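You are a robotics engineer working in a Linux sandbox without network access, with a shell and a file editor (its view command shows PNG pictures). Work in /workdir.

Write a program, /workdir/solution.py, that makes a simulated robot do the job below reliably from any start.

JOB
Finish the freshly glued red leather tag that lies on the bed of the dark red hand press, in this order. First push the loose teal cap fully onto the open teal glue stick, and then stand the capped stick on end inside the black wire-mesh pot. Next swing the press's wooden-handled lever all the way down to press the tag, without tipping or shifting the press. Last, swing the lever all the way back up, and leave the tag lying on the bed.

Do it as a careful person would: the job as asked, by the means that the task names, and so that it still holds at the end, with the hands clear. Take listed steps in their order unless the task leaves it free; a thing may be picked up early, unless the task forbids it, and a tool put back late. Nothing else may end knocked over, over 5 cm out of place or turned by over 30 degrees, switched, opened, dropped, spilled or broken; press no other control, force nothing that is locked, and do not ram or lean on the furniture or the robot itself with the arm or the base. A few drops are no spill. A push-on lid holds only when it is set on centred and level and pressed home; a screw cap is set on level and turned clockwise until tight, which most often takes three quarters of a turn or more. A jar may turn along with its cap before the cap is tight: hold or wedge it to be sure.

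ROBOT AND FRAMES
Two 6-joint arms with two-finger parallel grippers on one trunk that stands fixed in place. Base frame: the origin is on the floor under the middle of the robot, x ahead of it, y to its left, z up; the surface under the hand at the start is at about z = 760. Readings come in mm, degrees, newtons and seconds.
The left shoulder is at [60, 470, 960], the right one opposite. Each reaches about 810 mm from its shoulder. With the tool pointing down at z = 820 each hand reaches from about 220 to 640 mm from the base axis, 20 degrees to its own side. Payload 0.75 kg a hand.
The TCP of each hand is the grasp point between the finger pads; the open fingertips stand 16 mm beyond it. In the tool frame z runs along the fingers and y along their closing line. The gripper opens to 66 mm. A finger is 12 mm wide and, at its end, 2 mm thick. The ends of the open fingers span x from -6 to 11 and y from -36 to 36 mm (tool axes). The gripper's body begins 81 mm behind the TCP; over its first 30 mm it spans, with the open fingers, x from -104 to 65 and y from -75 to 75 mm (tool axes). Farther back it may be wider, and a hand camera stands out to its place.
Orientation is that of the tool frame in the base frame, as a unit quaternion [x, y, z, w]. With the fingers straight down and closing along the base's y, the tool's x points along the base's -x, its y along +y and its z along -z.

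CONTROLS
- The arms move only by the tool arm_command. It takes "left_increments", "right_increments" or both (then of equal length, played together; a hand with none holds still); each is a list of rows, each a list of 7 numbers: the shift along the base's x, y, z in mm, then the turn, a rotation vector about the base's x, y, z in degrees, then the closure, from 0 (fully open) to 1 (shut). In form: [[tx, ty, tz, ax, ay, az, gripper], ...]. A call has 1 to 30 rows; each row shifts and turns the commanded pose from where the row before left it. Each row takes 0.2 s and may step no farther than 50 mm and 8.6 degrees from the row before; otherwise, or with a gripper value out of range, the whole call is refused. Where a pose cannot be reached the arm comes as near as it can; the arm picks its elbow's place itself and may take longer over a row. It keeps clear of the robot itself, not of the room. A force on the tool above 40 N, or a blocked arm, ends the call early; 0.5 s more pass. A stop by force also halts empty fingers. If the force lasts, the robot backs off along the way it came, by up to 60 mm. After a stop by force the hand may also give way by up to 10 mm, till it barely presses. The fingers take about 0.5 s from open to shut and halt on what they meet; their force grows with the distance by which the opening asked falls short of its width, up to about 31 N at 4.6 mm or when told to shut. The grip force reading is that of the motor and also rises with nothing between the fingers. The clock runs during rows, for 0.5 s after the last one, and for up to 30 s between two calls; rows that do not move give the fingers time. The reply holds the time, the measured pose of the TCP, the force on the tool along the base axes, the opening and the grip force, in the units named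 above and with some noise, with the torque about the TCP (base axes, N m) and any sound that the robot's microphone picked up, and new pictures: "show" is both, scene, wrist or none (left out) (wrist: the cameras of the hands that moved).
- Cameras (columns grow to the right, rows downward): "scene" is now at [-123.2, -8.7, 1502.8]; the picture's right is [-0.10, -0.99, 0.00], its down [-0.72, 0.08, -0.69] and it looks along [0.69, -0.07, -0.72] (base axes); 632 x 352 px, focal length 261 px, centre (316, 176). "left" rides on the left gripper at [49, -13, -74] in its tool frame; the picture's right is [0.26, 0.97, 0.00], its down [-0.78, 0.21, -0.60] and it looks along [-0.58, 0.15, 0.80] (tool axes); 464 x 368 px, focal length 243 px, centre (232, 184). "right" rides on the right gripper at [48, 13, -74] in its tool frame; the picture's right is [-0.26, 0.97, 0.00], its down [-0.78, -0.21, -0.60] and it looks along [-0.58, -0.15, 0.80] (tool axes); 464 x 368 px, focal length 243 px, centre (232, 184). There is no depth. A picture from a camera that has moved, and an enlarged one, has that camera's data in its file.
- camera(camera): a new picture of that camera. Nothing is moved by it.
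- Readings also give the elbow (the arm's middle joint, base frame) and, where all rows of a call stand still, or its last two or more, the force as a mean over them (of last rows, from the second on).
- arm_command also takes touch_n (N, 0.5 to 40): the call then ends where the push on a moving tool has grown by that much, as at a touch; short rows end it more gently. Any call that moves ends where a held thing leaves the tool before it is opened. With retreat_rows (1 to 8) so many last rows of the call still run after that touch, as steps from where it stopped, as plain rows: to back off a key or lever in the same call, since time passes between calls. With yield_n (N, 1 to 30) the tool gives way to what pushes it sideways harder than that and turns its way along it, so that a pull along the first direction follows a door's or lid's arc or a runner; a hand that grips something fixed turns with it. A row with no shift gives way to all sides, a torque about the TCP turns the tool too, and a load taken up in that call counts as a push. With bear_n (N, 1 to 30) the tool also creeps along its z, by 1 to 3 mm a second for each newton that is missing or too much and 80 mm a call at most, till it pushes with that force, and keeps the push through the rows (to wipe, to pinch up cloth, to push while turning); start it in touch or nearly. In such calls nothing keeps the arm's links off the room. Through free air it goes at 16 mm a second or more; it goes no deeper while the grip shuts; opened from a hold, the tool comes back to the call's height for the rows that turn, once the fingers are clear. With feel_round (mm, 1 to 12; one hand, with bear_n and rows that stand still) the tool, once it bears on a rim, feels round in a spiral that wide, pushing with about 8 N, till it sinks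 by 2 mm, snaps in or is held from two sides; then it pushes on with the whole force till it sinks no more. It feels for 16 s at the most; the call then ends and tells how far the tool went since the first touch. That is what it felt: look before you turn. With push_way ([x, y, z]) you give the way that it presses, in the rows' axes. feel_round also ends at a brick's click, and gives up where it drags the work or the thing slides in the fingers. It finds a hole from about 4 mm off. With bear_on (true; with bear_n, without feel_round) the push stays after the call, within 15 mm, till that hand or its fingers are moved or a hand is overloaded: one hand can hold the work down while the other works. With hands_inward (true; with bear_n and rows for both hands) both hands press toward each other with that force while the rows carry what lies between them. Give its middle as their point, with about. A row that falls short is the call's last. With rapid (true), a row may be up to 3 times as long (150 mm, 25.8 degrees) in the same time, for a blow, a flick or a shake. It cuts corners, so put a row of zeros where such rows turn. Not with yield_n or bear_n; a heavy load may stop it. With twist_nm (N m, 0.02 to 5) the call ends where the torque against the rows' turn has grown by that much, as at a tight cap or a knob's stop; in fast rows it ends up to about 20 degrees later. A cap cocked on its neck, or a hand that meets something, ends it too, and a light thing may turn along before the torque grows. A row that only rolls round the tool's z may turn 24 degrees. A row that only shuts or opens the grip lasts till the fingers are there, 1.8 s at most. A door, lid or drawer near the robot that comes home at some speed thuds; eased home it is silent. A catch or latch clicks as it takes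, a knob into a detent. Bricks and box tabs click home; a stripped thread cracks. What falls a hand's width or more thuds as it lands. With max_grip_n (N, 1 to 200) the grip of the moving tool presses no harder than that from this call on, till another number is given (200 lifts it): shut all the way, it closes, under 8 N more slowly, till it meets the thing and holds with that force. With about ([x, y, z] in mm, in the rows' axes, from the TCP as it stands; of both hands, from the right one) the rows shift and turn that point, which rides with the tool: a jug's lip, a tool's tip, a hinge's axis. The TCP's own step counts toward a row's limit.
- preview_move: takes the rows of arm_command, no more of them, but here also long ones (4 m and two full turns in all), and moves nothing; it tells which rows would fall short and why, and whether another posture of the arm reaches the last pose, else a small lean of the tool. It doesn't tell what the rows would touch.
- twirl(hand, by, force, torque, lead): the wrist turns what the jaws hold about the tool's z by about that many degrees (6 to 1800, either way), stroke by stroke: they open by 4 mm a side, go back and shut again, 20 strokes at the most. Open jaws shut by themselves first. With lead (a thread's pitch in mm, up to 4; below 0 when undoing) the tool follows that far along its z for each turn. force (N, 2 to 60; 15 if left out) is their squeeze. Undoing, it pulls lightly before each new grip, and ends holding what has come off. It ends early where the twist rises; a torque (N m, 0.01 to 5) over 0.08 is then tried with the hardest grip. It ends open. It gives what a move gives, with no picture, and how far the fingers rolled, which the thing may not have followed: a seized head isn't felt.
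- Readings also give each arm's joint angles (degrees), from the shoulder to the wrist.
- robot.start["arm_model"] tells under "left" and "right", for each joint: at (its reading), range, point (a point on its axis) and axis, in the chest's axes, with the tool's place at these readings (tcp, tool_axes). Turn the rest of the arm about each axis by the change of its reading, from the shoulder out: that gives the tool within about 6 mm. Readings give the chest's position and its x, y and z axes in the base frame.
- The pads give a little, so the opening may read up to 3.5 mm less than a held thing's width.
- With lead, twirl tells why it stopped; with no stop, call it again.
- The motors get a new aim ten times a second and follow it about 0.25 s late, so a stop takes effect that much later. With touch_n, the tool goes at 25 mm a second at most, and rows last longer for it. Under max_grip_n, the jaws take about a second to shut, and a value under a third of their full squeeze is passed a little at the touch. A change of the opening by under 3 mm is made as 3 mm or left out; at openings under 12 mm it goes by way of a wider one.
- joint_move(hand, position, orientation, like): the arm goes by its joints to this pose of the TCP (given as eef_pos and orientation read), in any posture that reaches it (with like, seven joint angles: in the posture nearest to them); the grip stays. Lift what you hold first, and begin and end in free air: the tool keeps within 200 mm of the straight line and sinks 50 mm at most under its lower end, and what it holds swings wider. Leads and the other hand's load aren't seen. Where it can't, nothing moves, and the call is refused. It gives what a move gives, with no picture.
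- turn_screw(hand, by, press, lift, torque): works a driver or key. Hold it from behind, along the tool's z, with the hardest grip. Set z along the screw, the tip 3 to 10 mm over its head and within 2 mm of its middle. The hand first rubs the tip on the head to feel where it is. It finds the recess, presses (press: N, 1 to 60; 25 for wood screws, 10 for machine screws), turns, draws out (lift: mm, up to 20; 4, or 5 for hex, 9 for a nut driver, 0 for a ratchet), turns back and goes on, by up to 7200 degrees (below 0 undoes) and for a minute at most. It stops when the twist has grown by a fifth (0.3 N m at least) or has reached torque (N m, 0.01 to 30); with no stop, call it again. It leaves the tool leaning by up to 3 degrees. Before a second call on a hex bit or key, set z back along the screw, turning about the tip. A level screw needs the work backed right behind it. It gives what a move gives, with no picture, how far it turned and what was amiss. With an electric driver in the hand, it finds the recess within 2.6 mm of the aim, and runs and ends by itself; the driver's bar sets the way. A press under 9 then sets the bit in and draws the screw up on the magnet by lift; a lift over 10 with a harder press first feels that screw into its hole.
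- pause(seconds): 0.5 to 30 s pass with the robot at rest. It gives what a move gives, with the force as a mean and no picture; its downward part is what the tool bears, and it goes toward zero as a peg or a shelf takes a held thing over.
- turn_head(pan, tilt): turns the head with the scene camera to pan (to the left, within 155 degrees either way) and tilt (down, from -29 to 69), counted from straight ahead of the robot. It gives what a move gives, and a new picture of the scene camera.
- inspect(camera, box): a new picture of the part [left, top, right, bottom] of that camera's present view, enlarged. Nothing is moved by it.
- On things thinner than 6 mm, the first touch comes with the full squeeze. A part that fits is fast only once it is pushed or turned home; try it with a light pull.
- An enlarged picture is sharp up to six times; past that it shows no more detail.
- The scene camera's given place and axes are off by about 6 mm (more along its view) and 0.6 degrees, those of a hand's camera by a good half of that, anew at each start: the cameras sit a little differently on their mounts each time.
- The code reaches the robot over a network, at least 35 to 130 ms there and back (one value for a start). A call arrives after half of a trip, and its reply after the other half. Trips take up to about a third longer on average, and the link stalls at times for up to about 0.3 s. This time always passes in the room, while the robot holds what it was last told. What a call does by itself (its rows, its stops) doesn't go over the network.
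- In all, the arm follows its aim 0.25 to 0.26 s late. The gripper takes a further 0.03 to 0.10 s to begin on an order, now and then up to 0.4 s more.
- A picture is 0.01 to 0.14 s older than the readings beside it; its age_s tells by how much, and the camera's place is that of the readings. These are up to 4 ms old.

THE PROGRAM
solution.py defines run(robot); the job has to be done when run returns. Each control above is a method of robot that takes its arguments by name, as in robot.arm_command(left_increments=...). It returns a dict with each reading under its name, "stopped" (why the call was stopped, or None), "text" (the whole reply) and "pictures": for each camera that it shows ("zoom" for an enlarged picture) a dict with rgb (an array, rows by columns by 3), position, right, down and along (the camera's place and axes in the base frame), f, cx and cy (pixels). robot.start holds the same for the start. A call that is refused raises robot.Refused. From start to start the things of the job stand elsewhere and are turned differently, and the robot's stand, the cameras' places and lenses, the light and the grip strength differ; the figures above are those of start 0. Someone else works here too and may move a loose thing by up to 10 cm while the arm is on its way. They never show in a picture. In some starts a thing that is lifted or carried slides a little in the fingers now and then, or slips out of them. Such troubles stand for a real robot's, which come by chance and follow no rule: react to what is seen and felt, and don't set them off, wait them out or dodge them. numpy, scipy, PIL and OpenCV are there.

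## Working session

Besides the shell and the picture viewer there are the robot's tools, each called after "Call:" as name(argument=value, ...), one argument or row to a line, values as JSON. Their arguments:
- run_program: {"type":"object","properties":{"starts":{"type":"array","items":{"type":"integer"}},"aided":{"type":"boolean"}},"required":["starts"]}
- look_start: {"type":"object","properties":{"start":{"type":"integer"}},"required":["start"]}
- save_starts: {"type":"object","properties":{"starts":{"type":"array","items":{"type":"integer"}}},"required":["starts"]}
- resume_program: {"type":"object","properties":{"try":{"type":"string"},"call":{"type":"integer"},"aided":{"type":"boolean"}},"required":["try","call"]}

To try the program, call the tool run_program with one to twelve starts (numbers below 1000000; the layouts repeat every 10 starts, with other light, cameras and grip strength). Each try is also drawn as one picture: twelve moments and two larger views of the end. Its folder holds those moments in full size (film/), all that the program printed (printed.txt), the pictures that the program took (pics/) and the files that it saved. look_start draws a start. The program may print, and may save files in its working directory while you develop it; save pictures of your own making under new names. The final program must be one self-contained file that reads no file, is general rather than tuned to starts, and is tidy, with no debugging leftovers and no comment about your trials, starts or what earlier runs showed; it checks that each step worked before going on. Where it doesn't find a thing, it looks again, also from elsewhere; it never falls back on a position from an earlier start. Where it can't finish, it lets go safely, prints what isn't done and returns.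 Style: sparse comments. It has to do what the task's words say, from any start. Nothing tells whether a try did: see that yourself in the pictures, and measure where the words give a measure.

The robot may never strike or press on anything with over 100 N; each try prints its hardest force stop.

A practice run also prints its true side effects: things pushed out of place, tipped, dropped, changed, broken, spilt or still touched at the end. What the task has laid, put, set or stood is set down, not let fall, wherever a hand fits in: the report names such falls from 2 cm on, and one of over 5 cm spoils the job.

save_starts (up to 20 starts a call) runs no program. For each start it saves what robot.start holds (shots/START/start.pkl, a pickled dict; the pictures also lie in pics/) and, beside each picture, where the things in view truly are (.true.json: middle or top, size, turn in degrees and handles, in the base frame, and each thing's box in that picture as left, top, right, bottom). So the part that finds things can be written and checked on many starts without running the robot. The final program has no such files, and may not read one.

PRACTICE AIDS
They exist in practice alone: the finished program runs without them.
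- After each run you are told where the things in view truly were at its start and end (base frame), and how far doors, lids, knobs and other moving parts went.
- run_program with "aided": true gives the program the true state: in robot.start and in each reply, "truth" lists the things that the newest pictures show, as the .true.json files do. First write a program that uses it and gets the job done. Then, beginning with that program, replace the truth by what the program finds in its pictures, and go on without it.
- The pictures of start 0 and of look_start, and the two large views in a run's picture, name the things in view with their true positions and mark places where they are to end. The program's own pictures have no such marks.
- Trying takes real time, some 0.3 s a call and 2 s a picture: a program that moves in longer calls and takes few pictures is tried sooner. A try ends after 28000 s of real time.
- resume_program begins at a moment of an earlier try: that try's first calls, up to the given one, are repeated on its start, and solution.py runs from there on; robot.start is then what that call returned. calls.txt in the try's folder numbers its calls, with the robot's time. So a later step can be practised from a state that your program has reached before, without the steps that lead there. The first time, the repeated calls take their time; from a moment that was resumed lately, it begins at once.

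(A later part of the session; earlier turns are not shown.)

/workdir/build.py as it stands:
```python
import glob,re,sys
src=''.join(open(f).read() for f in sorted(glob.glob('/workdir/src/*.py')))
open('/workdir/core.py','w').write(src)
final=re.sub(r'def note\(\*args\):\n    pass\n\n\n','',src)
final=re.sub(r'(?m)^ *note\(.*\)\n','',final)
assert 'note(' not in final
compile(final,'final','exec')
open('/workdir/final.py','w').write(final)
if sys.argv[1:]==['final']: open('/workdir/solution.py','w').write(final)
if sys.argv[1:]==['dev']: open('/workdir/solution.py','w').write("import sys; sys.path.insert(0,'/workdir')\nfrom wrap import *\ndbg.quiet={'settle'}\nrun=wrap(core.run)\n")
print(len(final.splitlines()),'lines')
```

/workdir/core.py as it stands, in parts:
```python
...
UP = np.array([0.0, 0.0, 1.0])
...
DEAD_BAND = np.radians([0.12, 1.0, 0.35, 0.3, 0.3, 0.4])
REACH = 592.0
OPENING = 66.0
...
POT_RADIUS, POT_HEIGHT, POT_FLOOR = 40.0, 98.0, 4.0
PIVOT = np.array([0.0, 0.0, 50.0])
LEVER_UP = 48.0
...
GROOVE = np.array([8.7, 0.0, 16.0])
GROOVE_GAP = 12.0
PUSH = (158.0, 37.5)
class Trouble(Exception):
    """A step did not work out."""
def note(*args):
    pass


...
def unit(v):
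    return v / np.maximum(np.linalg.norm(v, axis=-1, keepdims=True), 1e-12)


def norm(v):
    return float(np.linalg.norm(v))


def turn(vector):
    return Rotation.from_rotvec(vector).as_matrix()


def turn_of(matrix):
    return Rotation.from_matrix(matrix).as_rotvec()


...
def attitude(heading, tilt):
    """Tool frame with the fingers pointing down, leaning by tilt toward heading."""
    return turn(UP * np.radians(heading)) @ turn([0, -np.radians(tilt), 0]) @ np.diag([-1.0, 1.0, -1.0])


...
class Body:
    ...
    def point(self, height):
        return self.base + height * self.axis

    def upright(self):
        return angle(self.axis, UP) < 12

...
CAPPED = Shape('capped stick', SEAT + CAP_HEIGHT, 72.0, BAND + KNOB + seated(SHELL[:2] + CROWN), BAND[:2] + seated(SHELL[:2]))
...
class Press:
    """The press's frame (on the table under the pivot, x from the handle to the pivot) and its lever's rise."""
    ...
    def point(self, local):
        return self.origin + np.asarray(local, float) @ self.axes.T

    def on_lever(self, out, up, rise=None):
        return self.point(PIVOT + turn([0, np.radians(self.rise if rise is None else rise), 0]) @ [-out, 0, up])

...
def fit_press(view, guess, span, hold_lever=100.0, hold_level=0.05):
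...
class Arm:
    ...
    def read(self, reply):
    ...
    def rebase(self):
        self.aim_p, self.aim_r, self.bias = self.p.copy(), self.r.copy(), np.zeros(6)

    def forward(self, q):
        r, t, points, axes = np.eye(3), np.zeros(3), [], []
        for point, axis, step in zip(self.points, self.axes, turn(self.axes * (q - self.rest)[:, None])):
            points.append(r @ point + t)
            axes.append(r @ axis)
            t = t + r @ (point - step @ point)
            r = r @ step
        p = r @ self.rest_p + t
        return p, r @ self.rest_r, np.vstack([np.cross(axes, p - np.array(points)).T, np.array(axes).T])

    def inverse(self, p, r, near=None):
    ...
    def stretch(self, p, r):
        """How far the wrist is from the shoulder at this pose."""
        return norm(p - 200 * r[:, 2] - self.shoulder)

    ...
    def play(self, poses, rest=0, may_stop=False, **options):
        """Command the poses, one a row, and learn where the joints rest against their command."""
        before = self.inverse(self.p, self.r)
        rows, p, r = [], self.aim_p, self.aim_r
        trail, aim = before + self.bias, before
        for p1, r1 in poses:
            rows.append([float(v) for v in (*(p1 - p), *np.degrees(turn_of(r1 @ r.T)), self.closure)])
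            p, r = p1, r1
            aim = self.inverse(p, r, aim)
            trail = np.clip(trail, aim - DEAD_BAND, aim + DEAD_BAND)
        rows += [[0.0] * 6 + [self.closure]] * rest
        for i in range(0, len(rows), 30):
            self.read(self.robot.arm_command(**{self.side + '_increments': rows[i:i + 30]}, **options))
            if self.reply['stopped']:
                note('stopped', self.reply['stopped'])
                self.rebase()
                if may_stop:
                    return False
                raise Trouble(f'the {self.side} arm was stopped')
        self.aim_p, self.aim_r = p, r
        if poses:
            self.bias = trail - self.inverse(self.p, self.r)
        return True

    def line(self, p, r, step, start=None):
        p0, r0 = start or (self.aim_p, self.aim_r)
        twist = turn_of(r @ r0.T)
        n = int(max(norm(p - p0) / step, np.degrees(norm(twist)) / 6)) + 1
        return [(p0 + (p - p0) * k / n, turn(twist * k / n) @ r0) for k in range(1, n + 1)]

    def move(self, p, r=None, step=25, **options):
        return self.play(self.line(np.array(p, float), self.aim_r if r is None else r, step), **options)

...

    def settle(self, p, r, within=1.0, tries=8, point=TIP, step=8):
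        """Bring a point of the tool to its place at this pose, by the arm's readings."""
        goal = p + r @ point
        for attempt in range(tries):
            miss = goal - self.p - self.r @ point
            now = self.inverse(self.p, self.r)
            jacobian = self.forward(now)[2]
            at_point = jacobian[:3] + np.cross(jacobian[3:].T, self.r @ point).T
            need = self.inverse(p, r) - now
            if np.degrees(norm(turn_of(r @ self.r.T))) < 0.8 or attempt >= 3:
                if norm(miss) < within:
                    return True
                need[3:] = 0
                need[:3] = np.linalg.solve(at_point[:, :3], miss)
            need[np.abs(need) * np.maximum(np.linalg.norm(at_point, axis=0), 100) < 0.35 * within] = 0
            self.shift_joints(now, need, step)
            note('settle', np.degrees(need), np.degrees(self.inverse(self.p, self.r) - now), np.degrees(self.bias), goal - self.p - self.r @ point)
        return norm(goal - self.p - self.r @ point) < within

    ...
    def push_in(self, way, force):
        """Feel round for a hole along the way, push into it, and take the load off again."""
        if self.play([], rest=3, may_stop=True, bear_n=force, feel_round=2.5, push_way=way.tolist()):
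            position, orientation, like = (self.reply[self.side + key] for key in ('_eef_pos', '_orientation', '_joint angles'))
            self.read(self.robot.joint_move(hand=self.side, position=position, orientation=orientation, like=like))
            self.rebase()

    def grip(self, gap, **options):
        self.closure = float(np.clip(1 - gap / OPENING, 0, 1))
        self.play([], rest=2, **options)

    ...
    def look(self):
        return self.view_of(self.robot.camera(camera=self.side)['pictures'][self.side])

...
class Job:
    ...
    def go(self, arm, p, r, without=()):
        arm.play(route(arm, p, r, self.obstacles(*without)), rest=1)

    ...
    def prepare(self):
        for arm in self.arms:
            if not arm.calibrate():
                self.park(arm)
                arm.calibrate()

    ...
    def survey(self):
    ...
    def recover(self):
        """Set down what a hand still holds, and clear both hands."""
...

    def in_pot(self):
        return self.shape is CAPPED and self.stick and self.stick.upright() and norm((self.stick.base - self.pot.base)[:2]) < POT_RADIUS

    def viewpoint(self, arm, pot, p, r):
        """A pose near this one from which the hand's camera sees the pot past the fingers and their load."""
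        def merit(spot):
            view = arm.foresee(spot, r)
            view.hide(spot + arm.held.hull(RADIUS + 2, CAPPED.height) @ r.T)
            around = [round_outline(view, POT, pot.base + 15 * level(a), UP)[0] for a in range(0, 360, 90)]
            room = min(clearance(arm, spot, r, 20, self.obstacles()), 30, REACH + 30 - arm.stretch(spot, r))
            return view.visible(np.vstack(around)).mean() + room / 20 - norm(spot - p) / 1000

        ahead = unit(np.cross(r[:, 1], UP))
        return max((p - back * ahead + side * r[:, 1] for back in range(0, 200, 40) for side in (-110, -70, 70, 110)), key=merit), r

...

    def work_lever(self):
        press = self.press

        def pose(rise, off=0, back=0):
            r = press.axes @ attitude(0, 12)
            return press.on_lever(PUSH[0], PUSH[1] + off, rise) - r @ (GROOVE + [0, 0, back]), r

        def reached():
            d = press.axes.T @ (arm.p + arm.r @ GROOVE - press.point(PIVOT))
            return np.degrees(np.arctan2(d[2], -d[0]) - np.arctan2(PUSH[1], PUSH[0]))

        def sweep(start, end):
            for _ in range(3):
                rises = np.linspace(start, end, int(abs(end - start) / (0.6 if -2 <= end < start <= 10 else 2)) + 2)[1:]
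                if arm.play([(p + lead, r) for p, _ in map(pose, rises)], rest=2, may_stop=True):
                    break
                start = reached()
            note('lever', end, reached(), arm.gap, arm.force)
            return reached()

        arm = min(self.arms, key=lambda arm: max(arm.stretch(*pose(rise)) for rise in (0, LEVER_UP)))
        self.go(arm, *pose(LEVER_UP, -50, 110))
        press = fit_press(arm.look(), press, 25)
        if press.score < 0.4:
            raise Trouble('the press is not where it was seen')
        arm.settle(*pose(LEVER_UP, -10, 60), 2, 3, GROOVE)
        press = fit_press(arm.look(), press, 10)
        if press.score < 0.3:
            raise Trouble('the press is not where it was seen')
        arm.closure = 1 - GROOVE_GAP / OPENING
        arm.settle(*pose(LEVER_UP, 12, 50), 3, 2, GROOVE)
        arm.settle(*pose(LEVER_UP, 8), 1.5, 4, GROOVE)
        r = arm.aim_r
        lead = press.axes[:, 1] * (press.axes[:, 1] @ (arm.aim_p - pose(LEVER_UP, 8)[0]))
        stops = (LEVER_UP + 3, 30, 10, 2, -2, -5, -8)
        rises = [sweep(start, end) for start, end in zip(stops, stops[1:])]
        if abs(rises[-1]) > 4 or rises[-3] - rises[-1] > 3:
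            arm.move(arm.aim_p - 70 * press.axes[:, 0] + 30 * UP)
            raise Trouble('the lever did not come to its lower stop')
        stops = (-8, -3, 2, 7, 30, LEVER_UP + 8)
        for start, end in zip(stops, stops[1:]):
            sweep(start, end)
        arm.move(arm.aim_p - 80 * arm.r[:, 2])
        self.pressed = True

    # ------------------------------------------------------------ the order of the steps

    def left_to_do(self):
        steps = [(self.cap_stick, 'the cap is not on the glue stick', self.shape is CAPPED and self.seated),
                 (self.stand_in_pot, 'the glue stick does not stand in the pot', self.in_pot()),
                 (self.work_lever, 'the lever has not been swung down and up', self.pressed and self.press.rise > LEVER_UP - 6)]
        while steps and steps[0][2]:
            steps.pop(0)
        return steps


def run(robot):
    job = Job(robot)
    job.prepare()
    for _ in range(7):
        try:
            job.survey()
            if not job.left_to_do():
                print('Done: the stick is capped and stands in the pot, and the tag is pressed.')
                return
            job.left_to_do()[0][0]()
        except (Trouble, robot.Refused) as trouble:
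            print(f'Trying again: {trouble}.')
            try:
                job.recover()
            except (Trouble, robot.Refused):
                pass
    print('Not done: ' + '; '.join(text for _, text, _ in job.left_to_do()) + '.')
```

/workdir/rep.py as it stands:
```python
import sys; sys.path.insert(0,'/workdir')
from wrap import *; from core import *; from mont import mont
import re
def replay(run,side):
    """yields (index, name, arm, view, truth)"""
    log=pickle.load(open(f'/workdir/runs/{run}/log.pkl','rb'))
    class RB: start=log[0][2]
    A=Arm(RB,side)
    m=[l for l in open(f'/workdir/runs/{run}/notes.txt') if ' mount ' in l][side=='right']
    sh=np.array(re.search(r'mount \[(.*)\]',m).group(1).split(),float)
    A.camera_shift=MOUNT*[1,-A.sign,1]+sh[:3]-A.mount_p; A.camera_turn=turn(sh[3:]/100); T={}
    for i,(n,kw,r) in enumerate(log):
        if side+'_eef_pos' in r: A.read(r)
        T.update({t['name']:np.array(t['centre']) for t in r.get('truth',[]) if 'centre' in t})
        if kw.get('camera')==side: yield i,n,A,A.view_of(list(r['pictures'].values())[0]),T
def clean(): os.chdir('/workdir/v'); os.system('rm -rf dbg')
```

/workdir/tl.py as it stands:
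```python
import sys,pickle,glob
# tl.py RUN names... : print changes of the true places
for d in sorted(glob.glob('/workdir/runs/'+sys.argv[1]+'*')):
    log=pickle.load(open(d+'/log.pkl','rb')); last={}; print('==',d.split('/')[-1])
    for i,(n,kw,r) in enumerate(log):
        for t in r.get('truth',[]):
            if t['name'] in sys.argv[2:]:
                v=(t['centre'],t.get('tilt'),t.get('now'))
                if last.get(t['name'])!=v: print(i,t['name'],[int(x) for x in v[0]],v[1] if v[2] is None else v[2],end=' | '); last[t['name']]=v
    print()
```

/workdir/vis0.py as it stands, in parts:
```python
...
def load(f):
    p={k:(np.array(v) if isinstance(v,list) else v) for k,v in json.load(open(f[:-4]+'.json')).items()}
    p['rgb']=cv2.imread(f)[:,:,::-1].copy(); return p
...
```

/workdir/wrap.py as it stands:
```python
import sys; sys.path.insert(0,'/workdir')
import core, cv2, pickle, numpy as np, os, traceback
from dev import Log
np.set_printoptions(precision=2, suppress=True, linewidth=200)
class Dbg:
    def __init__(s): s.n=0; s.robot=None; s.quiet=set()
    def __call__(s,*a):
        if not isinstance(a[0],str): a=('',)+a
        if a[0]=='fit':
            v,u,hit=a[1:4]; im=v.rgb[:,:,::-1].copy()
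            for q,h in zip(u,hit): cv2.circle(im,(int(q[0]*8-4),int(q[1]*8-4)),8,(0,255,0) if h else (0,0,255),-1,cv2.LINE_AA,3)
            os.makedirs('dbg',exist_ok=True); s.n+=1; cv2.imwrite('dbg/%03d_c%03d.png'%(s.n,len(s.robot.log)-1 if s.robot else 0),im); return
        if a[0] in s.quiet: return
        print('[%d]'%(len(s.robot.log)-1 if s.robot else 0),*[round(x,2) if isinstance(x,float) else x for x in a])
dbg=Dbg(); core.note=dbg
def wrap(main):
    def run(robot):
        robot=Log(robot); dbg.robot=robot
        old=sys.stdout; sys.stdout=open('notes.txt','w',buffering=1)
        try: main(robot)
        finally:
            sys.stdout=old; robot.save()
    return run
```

```bash
cd /workdir && cat > s.sh <<'E'
#!/bin/bash
# s.sh RUN : short summary
for d in /workdir/runs/$1*; do echo "== $(basename $d): $(grep -E 'Trying|Done|Not done|\] push|\] hold|\] face|aside' $d/notes.txt | sed -E 's/\[[-0-9., ]+\]$//; s/Done: .*/DONE/' | cut -c1-90 | tr '\n' '|') rel x$(grep -c '\] rel' $d/notes.txt)"; done
E
chmod +x s.sh; ./s.sh 028; python3 v/t3.py 028; echo; sed -n '/\] rel/,/survey/p' runs/028_start38/notes.txt | grep -E 'rel|push|Trying|stopped' | cut -c1-110 | head -40; python3 tl.py 028_start30 'tool pot'; python3 tl.py 028_start52 'tool pot'
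```

```text
== 028_start30: [8] hold right 12 |[32] face 1 37.58 48.42 0.2|[55] push 12 ['snap']|[65] hold right 40 |DONE| rel x5
== 028_start38: [8] hold right 12 |[27] face 1 65.65 89.82 0.25|[47] push 12 ['snap']|[57] hold right 12 |Trying again: the lever did not come to its lower stop.|Trying again: the lever did not come to its lower stop.|DONE| rel x4
== 028_start39: [8] hold right 12 |[38] face 1 53.69 64.48 0.16|[58] push 12 ['snap']|[68] hold right 40 |DONE| rel x4
== 028_start52: [8] hold right 12 |[26] face 1 47.79 56.61 0.14|[60] push 12 ['snap']|[70] hold right 46 |DONE| rel x9
028_start30 149  ; 028_start38 197 [(135, 'thud'), (158, 'thud'), (181, 'thud')] ; 028_start39 155 [(139, 'thud')] ; 028_start52 158 [(143, 'thud')] ; 
[39] rel 81.01 [-2.02  0.01] 2.3 0.91 0.75 [ 1.09 -1.46] -6.7
[43] rel 79.72 [ 0.42 -0.33] 2.04 0.92 0.79 [ 1.08 -1.46] 5.7
[45] rel 69.33 [-1.32 -0.55] 3.89 0.91 0.79 [ 0.58 -1.77] 1.8
[46] stopped stopped in row 3 (right hand): it sank and bears again, or is held from two sides; the commanded 
[47] rel 58.89 [-0.37 -0.33] 0.26 0.96 0.77 [2.29 0.16] 10.08
[47] push 12 ['snap']
== 028_start30
0 tool pot [571, -29, 809] 0 | 111 tool pot [571, -30, 809] 0 | 112 tool pot [570, -30, 809] 0 | 113 tool pot [569, -30, 809] 0 | 
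== 028_start52
0 tool pot [566, -23, 809] 0 | 120 tool pot [565, -24, 809] 0 | 121 tool pot [564, -24, 809] 0 | 
```

```bash
cd /workdir && grep -E '\] (lever|press)|Trying' runs/028_start38/notes.txt | sed -n '3,30p' | cut -c1-130; python3 tl.py 028_start38 'press lever' | cut -c1-900; for s in 30 39 52; do grep -E '\] lever' runs/028_start$s/notes.txt | head -6 | cut -c1-70 | tr '\n' '|'; echo; done
```

```text
[116] press [558.82  90.95 757.62] [ 0.07  0.07 -0.59] 47.81 0.83 1.0 1.0
[121] press [566.47 115.59 767.24] [ 4.03 -2.34 -1.19] 47.81 0.79 1.0 0.56
[124] press [563.91 115.51 765.77] [ 4.09 -1.87 -1.02] 47.81 0.69 0.67 0.94
[131] lever 30 26.09 12.1 [ 19.04 -17.93   2.4 ]
[132] lever 10 6.26 11.7 [ 15.53 -14.13   0.64]
[133] lever 2 -0.04 12.1 [ 13.11 -10.81   2.01]
[134] lever -2 -2.07 11.3 [ 7.67 -4.95  5.72]
[135] lever -5 -3.99 11.7 [ 7.25 -3.74  7.64]
[136] lever -8 -4.05 10.1 [ 5.2  -3.65 18.44]
Trying again: the lever did not come to its lower stop.
[141] press [558.62  90.89 757.57] [ 0.14  0.02 -0.22] 47.86 0.85 1.0 1.0
[146] press [565.62 115.53 767.54] [ 4.1  -2.38 -0.8 ] 47.86 0.79 1.0 0.75
[148] press [564.37 115.87 765.62] [ 4.09 -1.97 -0.72] 47.86 0.67 0.75 0.94
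[154] lever 30 26.88 11.3 [ 18.57 -17.29   2.59]
[155] lever 10 5.83 11.3 [ 16.49 -14.6   -0.22]
[156] lever 2 0.24 11.3 [12.32 -9.88  2.39]
[157] lever -2 -2.02 11.3 [ 8.7  -6.8   4.47]
[158] lever -5 -3.54 10.9 [ 5.65 -3.47  6.52]
[159] lever -8 -5.0 10.5 [ 2.81 -1.56 11.19]
Trying again: the lever did not come to its lower stop.
[164] press [558.51  90.94 757.5 ] [0.11 0.05 0.08] 47.84 0.87 1.0 1.0
[169] press [565.81 115.68 767.33] [ 4.13 -2.32 -0.54] 47.84 0.8 1.0 0.81
[172] press [563.88 115.62 766.01] [ 4.06 -1.98 -0.33] 47.84 0.7 0.67 1.0
[179] lever 30 25.9 11.7 [ 18.9  -18.92   2.91]
[180] lever 10 5.69 11.7 [ 15.42 -16.26   0.25]
[181] lever 2 0.9 11.3 [10.21 -9.7   3.55]
[182] lever -2 -0.33 10.5 [ 9.04 -8.88 12.54]
[183] lever -5 -0.37 10.1 [ 5.66 -5.36 19.06]
== 028_start38
0 press lever [491, 100, 902] -48.0 | 131 press lever [461, 100, 874] -26.6 | 132 press lever [446, 100, 843] -8.4 | 133 press lever [443, 100, 834] -3.6 | 134 press lever [443, 100, 831] -1.8 | 135 press lever [442, 100, 827] 0.2 | 136 press lever [442, 100, 827] 0.3 | 137 press lever [490, 99, 902] -48.0 | 154 press lever [462, 99, 875] -27.3 | 155 press lever [446, 99, 846] -9.7 | 156 press lever [443, 99, 836] -4.7 | 157 press lever [443, 99, 833] -2.7 | 158 press lever [442, 99, 830] -1.2 | 159 press lever [442, 99, 827] 0.2 | 160 press lever [490, 99, 902] -48.0 | 179 press lever [460, 99, 873] -26.0 | 180 press lever [444, 99, 838] -5.8 | 181 press lever [442, 99, 829] -1.0 | 182 press lever [441, 99, 827] 0.2 | 183 press lever [441, 99, 827] 0.3 | 185 press lever [441, 99, 827] 0.2 | 186 press lever [442, 99, 831] -1.8 | 187 press lever [444, 99, 838] -5.4 | 188 press lever [469,
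[132] lever 30 26.58 12.2 [ 15.96 -14.91   2.14]|[133] lever 10 6.93 12.2 [ 12.2  -13.25   0.32]|[134] lever 2 2.11 12.2 [ 7.85 -6.94  4.03]|[135] lever -2 0.4 12.5 [ 5.43 -4.82 10.86]|[136] lever -5 0.35 13.2 [ 2.75 -1.87 19.48]|[137] lever -8 0.3 13.7 [-0.85  1.18 27.49]|
[137] lever 30 25.58 11.9 [ 16.68 -16.38   1.9 ]|[138] lever 10 6.42 11.8 [ 13.9  -12.9    0.93]|[139] lever 2 0.55 11.8 [10.16 -9.32  4.95]|[140] lever -2 0.5 11.0 [ 7.13 -5.02 14.26]|[141] lever -5 0.38 11.5 [ 5.08 -2.08 17.05]|[142] lever -8 -0.07 12.2 [ 7.94 -6.23 23.78]|
[141] lever 30 25.55 11.9 [ 17.22 -18.     2.4 ]|[142] lever 10 6.58 11.9 [ 13.84 -14.33   1.2 ]|[143] lever 2 0.95 11.9 [ 11.85 -12.74   4.48]|[144] lever -2 0.43 12.2 [10.04 -9.96 13.02]|[145] lever -5 0.42 12.5 [ 6.89 -6.37 20.36]|[146] lever -8 0.5 13.9 [ 2.1  -1.31 28.67]|
```

```bash
cd /workdir && cat > v/t5.py <<'E'
import sys; sys.path.insert(0,'/workdir')
from rep import *
np.set_printoptions(precision=1,suppress=True,linewidth=200)
run=sys.argv[1]
log=pickle.load(open(f'/workdir/runs/{run}/log.pkl','rb'))
L=open(f'/workdir/runs/{run}/notes.txt').read().splitlines()
class RB: start=log[0][2]
P=None
for l in L:
    m=re.match(r'\[(\d+)\] press \[(.*?)\] \[(.*?)\] (\S+)',l)
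    if m: P=Press(np.array(m[2].split(),float),turn(np.radians(np.array(m[3].split(),float))),float(m[4])); first=True
    m=re.match(r'\[(\d+)\] lever (\S+) (\S+)',l)
    if m and float(m[2])>-9:
        i=int(m[1]); s='left' if 'left_increments' in log[i][1] else 'right'
        A=Arm(RB,s)
        for k in ([i-1,i] if first else [i]):
            A.read(log[k][2]); g=P.axes.T@(A.p+A.r@GROOVE-P.point(PIVOT))
            T=[t for t in log[k][2].get('truth',[]) if t['name']=='press lever']
            print(k,s,'y %.1f rad %.1f'%(g[1],np.hypot(g[0],g[2])),'rot',np.degrees(turn_of(P.axes.T@A.r@attitude(0,12).T)),m[2],m[3],T and T[0].get('now'),A.gap,log[k][2].get('heard'))
        first=False
E
python3 v/t5.py 028_start38 | head -23; python3 v/t5.py 028_start39 | head -8
```

```text
130 left y 0.1 rad 162.9 rot [ 0.5  0.3 -0. ] 30 26.09 -48.0 12.5 None
131 left y 6.7 rad 150.4 rot [1.5 0.7 0.4] 30 26.09 -26.6 12.1 None
132 left y 8.2 rad 155.4 rot [1.5 0.5 0.5] 10 6.26 -8.4 11.7 None
133 left y 8.3 rad 157.5 rot [ 0.9 -0.   0.6] 2 -0.04 -3.6 12.1 None
134 left y 7.9 rad 158.4 rot [ 0.6 -0.4  0.5] -2 -2.07 -1.8 11.3 None
135 left y 7.3 rad 158.8 rot [ 0.1 -0.8  0.8] -5 -3.99 0.2 11.7 thud
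136 left y 6.4 rad 158.6 rot [-0.1 -1.2  0.4] -8 -4.05 0.3 10.1 None
153 left y 0.1 rad 164.5 rot [-0.2 -0.1 -0. ] 30 26.88 -48.0 11.3 None
154 left y 4.6 rad 149.7 rot [-0.4 -0.6  0.1] 30 26.88 -27.3 11.3 None
155 left y 8.6 rad 154.5 rot [-0.4 -1.1  0.1] 10 5.83 -9.7 11.3 None
156 left y 8.1 rad 157.2 rot [-0.9 -1.7  0.3] 2 0.24 -4.7 11.3 None
157 left y 7.9 rad 158.2 rot [-1.4 -1.9  0.2] -2 -2.02 -2.7 11.3 None
158 left y 7.3 rad 158.7 rot [-1.7 -2.2  0.3] -5 -3.54 -1.2 10.9 thud
159 left y 6.7 rad 158.8 rot [-1.9 -2.4  0.1] -8 -5.0 0.2 10.5 None
178 left y 0.7 rad 164.1 rot [ 0.2  0.5 -0. ] 30 25.9 -48.0 11.7 None
179 left y 1.0 rad 150.6 rot [ 0.1  0.2 -0. ] 30 25.9 -26.0 11.7 None
180 left y 2.8 rad 158.4 rot [ 0. -0. -0.] 10 5.69 -5.8 11.7 None
181 left y 2.2 rad 159.6 rot [-0.7 -0.6  0.1] 2 0.9 -1.0 11.3 thud
182 left y 1.3 rad 159.8 rot [-1.1 -1.3  0.1] -2 -0.33 0.2 10.5 None
183 left y 0.9 rad 159.7 rot [-1.7 -1.9  0.1] -5 -0.37 0.3 10.1 None
184 left y 0.6 rad 158.9 rot [-2.  -2.5 -0. ] -8 -0.5 0.3 9.4 None
185 left y 4.0 rad 159.7 rot [-1.2 -1.5  0.2] -3 -1.24 0.2 10.9 None
186 left y 6.0 rad 161.7 rot [-0.2 -0.7  0.2] 2 -0.16 -1.8 10.9 None
136 left y -0.0 rad 166.1 rot [-0.4 -0.2 -0.3] 30 25.58 -48.0 11.8 None
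137 left y 1.7 rad 152.7 rot [0.2 0.1 0.1] 30 25.58 -24.8 11.9 None
138 left y 4.4 rad 158.2 rot [ 0.3 -0.4  0.2] 10 6.42 -5.5 11.8 None
139 left y 4.2 rad 160.8 rot [-0.4 -0.6  0.1] 2 0.55 0.2 11.8 thud
140 left y 3.6 rad 160.3 rot [-0.8 -1.4 -0.1] -2 0.5 0.2 11.0 None
141 left y 0.9 rad 158.9 rot [-1.8 -2.4  0.1] -5 0.38 0.2 11.5 None
142 left y -1.7 rad 158.4 rot [-2.4 -3.  -0.2] -8 -0.07 0.3 12.2 None
143 left y -1.0 rad 160.3 rot [-2.2 -2.4  0.1] -3 0.08 0.2 12.6 None
```

```bash
cd /workdir && cat > ed.py <<'E'
def sub(f,a,b):
    s=open(f).read(); assert s.count(a)==1,(f,a,s.count(a)); open(f,'w').write(s.replace(a,b))
def cut(f,a,b,new):
    s=open(f).read(); i=s.index(a); j=s.index(b,i) if b else len(s); open(f,'w').write(s[:i]+new+s[j:])
A,B,C,D,E=['/workdir/src/'+n+'.py' for n in('a_base','b_see','c_arm','d_plan','e_job')]
E
python3 - <<'E'
from ed import *
sub(C,"""    def settle(self, p, r,""",'''    def trace(self, poses, start, bias, **options):
        """Lead the joints by their friction along the poses, so that the tool passes through them."""
        q, rows = self.inverse(*start), [(self.aim_p, self.aim_r)]
        for pose in poses:
            last, q = q, self.inverse(*pose, q)
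            lead = bias + DEAD_BAND * np.clip(10 * (q - last) / norm(q - last), -1, 1)
            rows += self.line(*self.forward(q + lead)[:2], 25, rows[-1])
        return self.play(rows[1:], **options)

    def settle(self, p, r,''')
sub(A,"GROOVE_GAP = 12.0","GROOVE_GAP = 14.0")
cut(E,"    def work_lever(self):","    # ------------------------------------------------------------ the order",'''    def work_lever(self):
        """Push the handle down in the groove between the fingertips, and let its spring bring it up against them."""
        def pose(rise, off=0, back=0):
            r = press.axes @ attitude(0, 12)
            return press.on_lever(PUSH[0], PUSH[1] + off, rise) - r @ (GROOVE + [0, 0, back]) + trim * press.axes[:, 1], r

        def swing_to(end, step):
            nonlocal asked, trim
            rises = np.linspace(asked, end, int(abs(end - asked) / step) + 2)
            free = arm.trace(map(pose, rises[1:]), pose(asked), bias, rest=2, may_stop=True)
            x, y, z = press.axes.T @ (arm.p + arm.r @ GROOVE - press.point(PIVOT))
            reached = np.degrees(np.arctan2(z, -x) - np.arctan2(PUSH[1], PUSH[0]))
            asked, trim = end if free else reached, np.clip(trim - 0.6 * y, -8, 8)
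            bias[:] *= free
            note('lever', end, reached, y, arm.gap, arm.force)
            return reached

        press, trim = self.press, 0.0
        arm = min(self.arms, key=lambda arm: max(arm.stretch(*pose(rise)) for rise in (0, LEVER_UP)))
        self.go(arm, *pose(LEVER_UP, -50, 110))
        press = fit_press(arm.look(), press, 25)
        if press.score < 0.4:
            raise Trouble('the press is not where it was seen')
        arm.settle(*pose(LEVER_UP, -10, 60), 2, 3, GROOVE)
        press = fit_press(arm.look(), press, 10)
        if press.score < 0.3:
            raise Trouble('the press is not where it was seen')
        arm.closure = 1 - GROOVE_GAP / OPENING
        arm.settle(*pose(LEVER_UP, 12, 50), 3, 2, GROOVE)
        arm.settle(*pose(LEVER_UP + 3), 1.5, 4, GROOVE)
        asked, bias = LEVER_UP + 3, arm.bias
        reached = [swing_to(end, 2) for end in (44, 32, 18, 7)]
        for end in range(1, -15, -3):
            reached.append(swing_to(end, 0.5))
            if reached[-1] - end > 5:
                break
        down = reached[-1] - end > 5 and abs(reached[-1]) < 7
        if reached[-1] < -7:
            arm.move(arm.aim_p - 80 * press.axes[:, 0])
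            arm.move(arm.aim_p + 100 * UP)
        else:
            for end in (reached[-1], 7, 28, LEVER_UP + 6):
                swing_to(end, 1 if end < 10 else 2)
            arm.move(arm.aim_p - 80 * arm.r[:, 2])
        if not down:
            raise Trouble('the lever did not come to its lower stop')
        self.pressed = True

''')
cut(E,"    def left_to_do(self):",None,'''    def left_to_do(self):
        capped = self.shape is CAPPED and self.seated
        potted = capped and self.pot and self.stick.upright() and norm((self.stick.base - self.pot.base)[:2]) < POT_RADIUS
        swung = self.pressed and self.press.rise > LEVER_UP - 6 and self.press.handle > 0.5
        steps = [(self.cap_stick, 'the cap is not on the glue stick', capped),
                 (self.stand_in_pot, 'the glue stick does not stand in the pot', potted),
                 (self.work_lever, 'the lever has not been swung down and up', swung)]
        while steps and steps[0][2]:
            steps.pop(0)
        return steps


def run(robot):
    job = Job(robot)
    job.prepare()
    for _ in range(12):
        try:
            job.survey()
            if not job.left_to_do():
                break
            job.left_to_do()[0][0]()
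        except (Trouble, robot.Refused) as trouble:
            print(f'Trying again: {trouble}.')
            try:
                job.recover()
            except (Trouble, robot.Refused):
                pass
    faults = [text for _, text, _ in job.left_to_do()]
    if job.press and job.press.tag < 0.5:
        faults.append('the tag does not lie on the bed')
    print('Not done: ' + '; '.join(faults) + '.' if faults else 'Done: the capped stick stands in the pot and the tag is pressed.')
''')
cut(E,"    def in_pot(self):","    def viewpoint(","")
E
python3 build.py dev
cat > solution.py <<'E'
import sys; sys.path.insert(0,'/workdir')
from wrap import *
from core import *
def main(robot):
    job=Job(robot); job.prepare(); job.survey()
    for k in range(3):
        try: job.work_lever()
        except Trouble as t: print('Trying again',t)
        job.survey()
dbg.quiet={'settle'}
run=wrap(main)
E
```

```text
1355 lines
```

Call:
run_program(
  starts=[38,34,27],
  aided=true,
)

```text
start 38: the program ran to its end; ended at 162 s after 88 calls; force stops 0; side effects: none; picture: runs/029_start38/film.png
truly, at the start (base frame, mm): glue stick middle [353.0, -113.0, 797.0], turned 70.0 degrees; tool pot middle [454.0, -46.0, 809.0], turned 67.0 degrees; press lever middle [491.0, 100.0, 902.0], turned to -48.0 degrees (shut -48.0, open 1.0); glue cap middle [430.0, -150.0, 770.0], turned -90.0 degrees; red leather blank middle [498.0, 100.0, 791.0], turned -90.0 degrees; embossing press middle [467.0, 100.0, 792.0], turned -90.0 degrees; torn envelope middle [547.0, -190.0, 782.0], turned -90.0 degrees; purple gem jar middle [542.0, -247.0, 782.0], turned -90.0 degrees; topaz gem jar middle [562.0, -247.0, 782.0], turned -90.0 degrees
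truly, at the end (base frame, mm): glue stick middle [353.0, -113.0, 797.0], turned 70.0 degrees; tool pot middle [454.0, -46.0, 809.0], turned 67.0 degrees; press lever middle [491.0, 100.0, 902.0], turned to -48.0 degrees (shut -48.0, open 1.0); microfibre cloth middle [387.0, 483.0, 763.0], its own corners [[265.0, 609.0, 763.0], [260.0, 370.0, 764.0], [502.0, 363.0, 763.0], [506.0, 601.0, 763.0]], 100% lying open; glue cap middle [430.0, -150.0, 770.0], turned -90.0 degrees; purple gem jar middle [542.0, -247.0, 782.0], turned -90.0 degrees; red leather blank middle [498.0, 100.0, 791.0], turned -90.0 degrees; gold star snap box middle [557.0, -355.0, 773.0], turned -91.0 degrees; embossing press middle [467.0, 100.0, 792.0], turned -90.0 degrees; ribbon slide middle [557.0, -302.0, 763.0], turned -90.0 degrees
truly, parts that move: press lever turns from -48 (shut) to 1 (open) degrees: -48 at the start, -48 to 0.3 on the way, -48 at the end

start 34: the program ran to its end; ended at 187 s after 92 calls; force stops 0; side effects: none; picture: runs/029_start34/film.png
truly, at the start (base frame, mm): glue stick middle [372.0, -107.0, 797.0], turned -122.0 degrees; tool pot middle [509.0, -94.0, 809.0], turned 0.0 degrees; press lever middle [491.0, 50.0, 902.0], turned to -48.0 degrees (shut -48.0, open 1.0); glue cap middle [430.0, -200.0, 770.0], turned -90.0 degrees; red leather blank middle [498.0, 50.0, 791.0], turned -90.0 degrees; embossing press middle [467.0, 50.0, 792.0], turned -90.0 degrees; torn envelope middle [547.0, -240.0, 782.0], turned -90.0 degrees; purple gem jar middle [542.0, -297.0, 782.0], turned -90.0 degrees; topaz gem jar middle [562.0, -297.0, 782.0], turned -90.0 degrees; amber gem jar middle [582.0, -297.0, 782.0], turned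 -90.0 degrees; ribbon slide middle [557.0, -352.0, 763.0], turned -90.0 degrees; mauve gem jar middle [602.0, -297.0, 782.0], turned -90.0 degrees
truly, at the end (base frame, mm): glue stick middle [372.0, -107.0, 797.0], turned -122.0 degrees; tool pot middle [509.0, -94.0, 809.0], turned 0.0 degrees; press lever middle [487.0, 28.0, 902.0], turned to -48.0 degrees (shut -48.0, open 1.0); microfibre cloth middle [387.0, 433.0, 763.0], its own corners [[265.0, 559.0, 763.0], [260.0, 320.0, 764.0], [502.0, 313.0, 763.0], [506.0, 551.0, 763.0]], 100% lying open; glue cap middle [430.0, -200.0, 770.0], turned -90.0 degrees; gilding wax lid middle [600.0, 280.0, 778.0], turned -90.0 degrees; gilding wax tin middle [600.0, 280.0, 770.0], turned -90.0 degrees; purple gem jar middle [542.0, -297.0, 782.0], turned -90.0 degrees; finishing sponge middle [610.0, 400.0, 776.0]; torn envelope middle [547.0, -240.0, 782.0], turned -90.0 degrees; topaz gem jar middle [562.0, -297.0, 782.0], turned -90.0 degrees; gold star snap box middle [557.0, -405.0, 773.0], turned -91.0 degrees; ribbon slide middle [557.0, -352.0, 763.0], turned -90.0 degrees
truly, parts that move: press lever turns from -48 (shut) to 1 (open) degrees: -48 at the start, -48 to 0.3 on the way, -48 at the end

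start 27: the program ran to its end; ended at 178 s after 94 calls; force stops 0; side effects: none; picture: runs/029_start27/film.png
truly, at the start (base frame, mm): glue stick middle [309.0, -57.0, 797.0], turned -66.0 degrees; tool pot middle [649.0, 154.0, 809.0], turned -123.0 degrees; press lever middle [491.0, 200.0, 902.0], turned to -48.0 degrees (shut -48.0, open 1.0); red leather blank middle [498.0, 200.0, 791.0], turned -90.0 degrees; embossing press middle [467.0, 200.0, 792.0], turned -90.0 degrees; glue cap middle [430.0, -50.0, 770.0], turned -90.0 degrees; torn envelope middle [547.0, -90.0, 782.0], turned -90.0 degrees; purple gem jar middle [542.0, -147.0, 782.0], turned -90.0 degrees; gilding wax lid middle [600.0, 430.0, 778.0], turned -90.0 degrees; topaz gem jar middle [562.0, -147.0, 782.0], turned -90.0 degrees
truly, at the end (base frame, mm): glue stick middle [309.0, -57.0, 797.0], turned -66.0 degrees; tool pot middle [649.0, 154.0, 809.0], turned -123.0 degrees; press lever middle [491.0, 200.0, 902.0], turned to -48.0 degrees (shut -48.0, open 1.0); red leather blank middle [498.0, 200.0, 791.0], turned -90.0 degrees; embossing press middle [467.0, 200.0, 792.0], turned -90.0 degrees; eyelet pot lid middle [549.0, -311.0, 788.0], turned -90.0 degrees; microfibre cloth middle [387.0, 583.0, 763.0], its own corners [[265.0, 709.0, 763.0], [260.0, 470.0, 764.0], [502.0, 463.0, 763.0], [506.0, 702.0, 763.0]], 100% lying open; gold star snap box middle [557.0, -255.0, 773.0], turned -91.0 degrees
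truly, parts that move: press lever turns from -48 (shut) to 1 (open) degrees: -48 at the start, -48 to 0.3 on the way, -48 at the end
```

```bash
cd /workdir && python3 tl.py 029_start34 'embossing press' | cut -c1-600; grep -E '\] (lever|press)|Trying|stopped' runs/029_start34/notes.txt | cut -c1-110 | head -48; python3 v/t3.py 029
```

```text
== 029_start34
0 embossing press [467, 50, 792] 0 | 39 embossing press [465, 30, 794] 2 | 40 embossing press [465, 29, 793] 2 | 41 embossing press [464, 22, 792] 0 | 48 embossing press [464, 21, 792] 0 | 49 embossing press [464, 22, 792] 0 | 50 embossing press [465, 19, 795] 5 | 51 embossing press [464, 22, 792] 0 | 66 embossing press [466, 16, 799] 10 | 68 embossing press [464, 22, 792] 0 | 77 embossing press [464, 20, 794] 3 | 78 embossing press [464, 22, 792] 0 | 79 embossing press [464, 21, 793] 2 | 80 embossing press [464, 22, 792] 0 | 
[6] press [566.5   65.44 766.32] [ 0.37 -0.62  0.65] 47.91 0.87 1.0 1.0
[10] press [551.25  54.22 759.13] [0.85 0.39 0.04] 47.91 0.83 1.0 0.81
[14] press [551.06  53.44 759.14] [0.77 0.43 0.03] 47.91 0.72 0.92 0.94
[21] lever 44 45.42 0.23 13.6 [ 24.98 -25.92   6.66]
[22] lever 32 34.1 -2.63 13.6 [ 22.8  -24.17   4.92]
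[23] lever 18 20.55 -3.13 13.8 [ 18.75 -20.9    2.87]
[24] lever 7 9.58 -2.84 13.8 [ 8.89 -9.97  5.67]
[25] lever 1 3.78 -2.21 13.8 [ 2.76 -1.38  7.19]
[26] lever -2 0.84 -0.63 13.8 [ 3.59 -3.08  7.71]
[27] lever -5 -0.15 -1.26 14.5 [ 5.84 -7.03 15.93]
[28] lever -8 -0.16 -1.51 15.0 [ 2.77 -4.67 23.69]
[29] lever -0.16 3.19 -0.53 13.8 [ 0.04  0.68 -5.61]
[30] lever 7 8.63 -0.18 13.6 [-1.45  0.61 -5.78]
[31] lever 28 31.07 4.03 13.6 [-14.3   17.8   -3.26]
[32] lever 54.0 51.14 11.21 13.6 [ 13.79 -15.57   2.89]
[36] press [566.24  65.44 766.61] [ 0.37 -0.64  0.66] 47.88 0.85 1.0 1.0
[40] press [548.31  49.19 759.18] [ 2.43  0.32 10.32] 47.88 0.94 1.0 0.19
[44] press [546.14  47.47 758.34] [-0.01 -0.45 15.48] 47.88 0.99 1.0 0.0
[51] lever 44 34.6 37.38 14.3 [ 15.49 -18.48   1.05]
[52] lever 32 34.12 20.96 12.9 [-4.05  6.39 12.13]
[53] lever 18 27.73 -7.27 14.3 [-14.7   22.07  -3.85]
[54] lever 7 16.89 -16.44 14.3 [-12.09  20.36  -1.62]
[55] lever 1 9.39 -16.37 14.3 [-4.79  8.02  2.86]
[56] lever 9.39 14.92 -6.68 14.3 [-3.08  3.78 -7.95]
[57] lever 7 15.68 -11.18 14.3 [-2.13  4.03  2.25]
[58] lever 28 22.88 5.28 14.5 [ -4.5   -1.75 -10.12]
[59] lever 54.0 43.33 56.15 14.3 [ 15.45 -19.02   2.  ]
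Trying again the lever did not come to its lower stop
[63] press [562.21  59.65 764.54] [ 0.23 -1.01 16.28] 48.32 0.84 1.0 1.0
[67] press [546.86  46.85 765.77] [10.56  1.3  15.54] 48.32 0.92 1.0 0.31
[71] press [546.61  47.92 758.79] [ 0.96 -0.67 15.62] 48.32 0.94 0.92 0.0
[78] lever 44 36.31 36.13 14.5 [ 16.03 -19.02   2.15]
[79] lever 32 31.02 27.67 12.9 [ 9.45 -9.14  9.14]
[80] lever 18 27.61 -1.04 14.5 [-14.03  22.32  -4.13]
[81] lever 7 19.4 -13.79 14.5 [ 1.1  -0.82  5.18]
[82] lever 1 8.91 -14.05 14.5 [-13.36  22.55  -2.05]
[83] lever 8.91 13.24 -1.47 14.5 [ 0.97 -2.01 -7.16]
[84] lever 7 13.02 -4.24 14.5 [-0.25  1.42 -2.83]
[85] lever 28 23.23 12.67 14.5 [-2.11 -2.95 -9.81]
[86] lever 54.0 40.37 63.98 14.5 [  8.42 -10.4   -3.14]
Trying again the lever did not come to its lower stop
[90] press [562.86  59.42 764.05] [ 0.21 -1.12 16.23] 48.48 0.85 1.0 1.0
029_start27 95 [(25, 'thud'), (54, 'thud'), (82, 'thud')] ; 029_start34 93 [(26, 'thud'), (39, 'red leather blank', [498, 50, 791], [495, 36, 793]), (39, 'embossing press', [467, 50, 792], [465, 30, 794])] ; 029_start38 89 [(24, 'thud')] ; 
```

```bash
cd /workdir && cat > v/t6.py <<'E'
import sys; sys.path.insert(0,'/workdir')
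from rep import *
np.set_printoptions(precision=1,suppress=True,linewidth=200)
log=pickle.load(open(f'/workdir/runs/{sys.argv[1]}/log.pkl','rb')); s=sys.argv[2]
class RB: start=log[0][2]
A=Arm(RB,s)
for i,(n,kw,r) in enumerate(log[1:int(sys.argv[4])],1):
    if n=='arm_command' and s+'_increments' in kw:
        A.read(r); st=0
        for row in kw[s+'_increments']:
            A.aim_p=A.aim_p+row[:3]; A.aim_r=turn(np.radians(row[3:6]))@A.aim_r; st=max(st,A.stretch(A.aim_p,A.aim_r))
        if r['stopped']: A.rebase()
        extra={k:v for k,v in r.items() if not k.startswith(('left','right','chest','pictures','truth','text','head','clock')) and v}
        if i>=int(sys.argv[3]): print(i,len(kw[s+'_increments']),'p',A.p,'lag',A.aim_p-A.p,np.degrees(turn_of(A.aim_r@A.r.T)),'maxstretch %.0f'%st,r[s+'_joint angles'],extra if extra else '')
E
python3 v/t6.py 029_start34 left 7 42
```

```text
9 16 p [ 436.7   65.7 1045.6] lag [ 0. -3. -3.] [ 0.8 -0.1  0.2] maxstretch 596 [50.4, 39.3, 0.0, 34.0, -9.5, 98.3, 48.7] 
11 6 p [454.   56.1 999.4] lag [ 0.4  0.7 13.9] [-0.8 -0.8  0.3] maxstretch 606 [49.8, 46.5, 0.0, 29.5, -9.7, 97.8, 47.1] 
12 4 p [455.1  57.3 997.5] lag [-0.6  0.5 16.9] [-1.3 -1.   0.6] maxstretch 606 [49.5, 48.9, 0.0, 25.5, -9.6, 100.7, 46.1] 
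13 4 p [ 455.8   56.1 1015.5] lag [-0.4 -0.3  4.6] [-0.1 -0.3  0.3] maxstretch 605 [49.5, 49.2, 0.0, 21.2, -9.5, 102.8, 47.1] 
15 5 p [ 476.    55.  1024.5] lag [ 1.2 -1.2  6.8] [-0.5 -0.8  0.6] maxstretch 606 [48.0, 49.5, 0.0, 19.5, -9.2, 99.2, 47.1] 
16 3 p [ 466.9   62.3 1021.3] lag [-1.2 -2.  -1.1] [ 0.5  0.1 -0.1] maxstretch 606 [48.2, 49.5, 0.0, 19.5, -9.2, 102.6, 45.3] 
17 8 p [481.6  56.6 972.5] lag [ 1.8 -1.3 -2.8] [0.4 0.2 0.4] maxstretch 606 [47.5, 51.7, 0.0, 25.1, -9.1, 95.8, 45.6] 
18 1 p [485.5  52.6 975.7] lag [ 2.6 -2.8 -1.4] [ 0.2 -0.5  0.1] maxstretch 605 [47.5, 52.9, 0.0, 22.2, -9.1, 96.1, 45.5] 
19 1 p [484.4  54.7 971.1] lag [ 0.2 -1.3 -1.8] [0.5 0.2 0.1] maxstretch 605 [47.5, 53.3, 0.0, 22.2, -9.3, 96.8, 45.5] 
20 1 p [487.6  49.9 975.7] lag [ 0.2 -2.4 -1.5] [ 0.3 -0.1  0.2] maxstretch 606 [47.5, 53.8, 0.0, 20.6, -9.2, 96.1, 45.4] 
21 6 p [475.8  50.9 962.2] lag [-3.5 -3.9 18.3] [-1.1 -0.8  0.1] maxstretch 605 [48.4, 50.4, 0.0, 29.6, -9.5, 92.7, 47.6] 
22 9 p [451.5  48.2 942.8] lag [-2.9 -4.8 17.7] [-1.3 -0.9  0.1] maxstretch 598 [50.6, 43.9, 0.0, 45.5, -10.0, 83.9, 51.2] 
23 10 p [427.8  48.1 914.5] lag [-1.5 -5.7 15.3] [-1.1 -0.8  0.2] maxstretch 578 [52.6, 40.1, 0.0, 57.8, -10.6, 75.7, 54.7] 
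24 8 p [413.4  48.7 888.4] lag [-0.2 -4.8  1. ] [-0.1  0.1  0.4] maxstretch 556 [53.8, 39.0, 0.0, 64.8, -11.2, 70.0, 57.0] 
25 15 p [408.9  49.6 873.3] lag [-1.  -3.5 -7.4] [0.7 0.6 0.1] maxstretch 543 [54.2, 39.0, 0.0, 67.8, -11.5, 67.0, 58.1] 
26 9 p [407.   51.3 865.6] lag [-0.7 -3.9 -8. ] [0.8 0.6 0.2] maxstretch 536 [54.2, 39.1, 0.0, 69.4, -11.6, 65.4, 58.5] {'heard': 'thud'}
27 9 p [406.4  50.7 863. ] lag [ -1.3  -2.8 -14. ] [0.8 0.8 0.2] maxstretch 533 [54.4, 39.1, 0.0, 69.9, -12.0, 64.6, 58.8] 
28 9 p [406.7  50.6 862.9] lag [ -2.3  -1.7 -22.5] [1.3 1.4 0.5] maxstretch 530 [54.4, 38.6, 0.0, 70.8, -12.2, 63.5, 59.0] 
29 11 p [407.8  51.4 872. ] lag [ 2.7 -5.3 13.2] [-0.7 -0.5  0.1] maxstretch 536 [54.0, 38.5, 0.0, 69.1, -11.1, 65.9, 57.7] 
30 10 p [411.8  51.5 886.3] lag [ 3.7 -4.  14.8] [-0.5 -0.6  0.3] maxstretch 543 [53.6, 38.2, 0.0, 66.7, -10.7, 68.7, 56.5] 
31 13 p [442.   55.  940.6] lag [ 1.2 -3.4 -4.2] [0.8 0.6 0.2] maxstretch 571 [50.8, 39.9, 0.0, 53.1, -9.9, 79.7, 51.7] 
32 16 p [489.9  61.8 969.6] lag [ 0.9 -1.  20. ] [-1.  -1.3  0.5] maxstretch 606 [46.4, 52.9, 0.0, 23.2, -8.6, 96.4, 44.5] 
33 4 p [488.3  63.5 988.9] lag [-13.2  -3.5  79.2] [-0.4 -0.8  0.3] maxstretch 630 [46.4, 53.5, 0.0, 18.2, -8.7, 99.9, 44.2] 
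34 17 p [ 275.   330.6 1036.5] lag [-15.   -0.6  63.5] [ 0.7 -0.7 -0.1] maxstretch 614 [32.3, -19.0, 0.0, 114.2, 0.9, 85.1, 12.3] 
39 16 p [432.9  60.  985.1] lag [ 3.7  2.7 57.5] [ 0.9 -0.9  3.3] maxstretch 596 [50.7, 36.3, 0.0, 50.9, -8.4, 84.6, 48.3] 
41 5 p [422.7  57.9 983.2] lag [-1.7  9.3 69.2] [ 0.9 -0.7  3. ] maxstretch 606 [52.3, 39.0, 0.0, 46.4, -10.0, 90.5, 63.3] 
```

```bash
cd /workdir && python3 - <<'E'
from ed import *
sub(C,"""        for p1, r1 in poses:
            rows.append(""","""        for p1, r1 in poses:
            p1 = p1 - max(self.stretch(p1, r1) - REACH - 6, 0) * unit(p1 - 200 * r1[:, 2] - self.shoulder)
            rows.append(""")
sub(C,"""        self.aim_p, self.aim_r = p, r
        if poses:
""","""        self.aim_p, self.aim_r = p, r
        if poses and (norm(p - self.p) > 42 or norm(turn_of(r @ self.r.T)) > 0.2):
            self.anchor()
            raise Trouble(f'the {self.side} arm fell short')
        if poses:
""")
sub(C,"""    def forward(self, q):""",'''    def anchor(self):
        """Command the pose that the tool is at."""
        position, orientation, like = (self.reply[self.side + key] for key in ('_eef_pos', '_orientation', '_joint angles'))
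        self.rebase()
        self.read(self.robot.joint_move(hand=self.side, position=position, orientation=orientation, like=like))

    def forward(self, q):''')
cut(C,"""            position, orientation, like = (self.reply[self.side + key] for key in ('_eef_pos', '_orientation', '_joint angles'))
            self.read(""","    def grip(self","""            self.anchor()

""")
sub(E,"""            r = press.axes @ attitude(0, 12)
            return press.on_lever(PUSH[0], PUSH[1] + off, rise) - r @ (GROOVE + [0, 0, back]) + trim * press.axes[:, 1], r
""","""            r = press.axes @ turn([-np.radians(lean), 0, 0]) @ attitude(0, 12)
            aside = (trim + lean / 6) * press.axes[:, 1]
            return press.on_lever(PUSH[0], PUSH[1] + off, rise) + aside - r @ (GROOVE + [0, 0, back]), r
""")
sub(E,"np.clip(trim - 0.6 * y, -8, 8)","np.clip(trim - 0.6 * (y - lean / 6), -6, 6)")
sub(E,"""        press, trim = self.press, 0.0
        arm = min(self.arms, key=lambda arm: max(arm.stretch(*pose(rise)) for rise in (0, LEVER_UP)))
""","""        press, trim, lean = self.press, 0.0, 0.0
        arm = min(self.arms, key=lambda arm: arm.stretch(*pose(LEVER_UP)))
        while arm.stretch(*pose(LEVER_UP + 3)) > 572 and abs(lean) < 18:
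            lean += 3 * arm.sign
        note('lean', lean, arm.stretch(*pose(LEVER_UP + 3)))
""")
sub(E,"        if press.score < 0.3:\n","        if press.score < 0.3 or press.handle < 0.4:\n")
E
cp solution.py v/lever_test.py; python3 build.py; for s in 38 27; do grep -E '\] (lever)|Trying|stopped' runs/029_start$s/notes.txt | cut -c1-80 | head -13; done
```

```text
1366 lines
[18] lever 44 45.76 1.11 14.4 [ 23.76 -22.9    5.93]
[19] lever 32 34.69 -0.71 14.4 [ 19.87 -20.33   4.05]
[20] lever 18 21.27 -2.25 14.4 [ 16.2  -18.17   2.38]
[21] lever 7 10.34 -1.9 14.4 [ 6.31 -7.71  6.57]
[22] lever 1 5.16 -1.03 14.4 [ 4.48 -4.69  8.03]
[23] lever -2 2.4 0.08 14.4 [ 3.21 -3.18  8.74]
[24] lever -5 0.37 -0.76 13.3 [ 6.   -8.96 17.03]
[25] lever 0.37 2.67 3.65 14.0 [-0.51  2.01 -7.18]
[26] lever 7 9.41 4.59 13.7 [ 0.36  4.11 -7.4 ]
[27] lever 28 31.03 -1.34 14.4 [-14.29  16.48  -3.29]
[28] lever 54.0 53.76 0.6 14.4 [-23.33  22.66  -9.22]
[47] lever 44 45.67 -1.07 14.0 [ 24.13 -24.05   5.41]
[48] lever 32 35.46 -1.11 13.7 [ 19.91 -20.72   3.86]
[20] lever 44 44.56 0.43 13.8 [ 18.66 -13.28   1.66]
[21] lever 32 33.51 -0.46 13.8 [ 15.98 -11.95   1.83]
[22] lever 18 19.16 0.5 13.8 [ 13.21 -10.32   1.45]
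[23] lever 7 9.16 -0.29 13.8 [ 3.74 -2.33  8.11]
[24] lever 1 3.21 -0.77 13.8 [ 3.13 -2.5   8.49]
[25] lever -2 0.09 -0.99 13.5 [ 3.56 -3.15 10.65]
[26] lever -5 -0.33 -3.24 14.3 [ 3.64 -4.81 17.79]
[27] lever -8 -0.54 -3.41 15.1 [ 2.31 -5.57 28.81]
[28] stopped stopped in row 5 (left hand): the held thing left the tool; the com
[28] lever -0.54 0.38 -0.11 14.0 [ 3.1 -4.4  1.5]
[29] lever 7 6.88 3.62 14.0 [-1.65  0.33 -6.12]
[30] lever 28 27.79 2.88 14.3 [-11.14   8.74  -1.28]
[31] lever 54.0 52.89 -0.26 14.3 [-16.66  11.16  -4.84]
```

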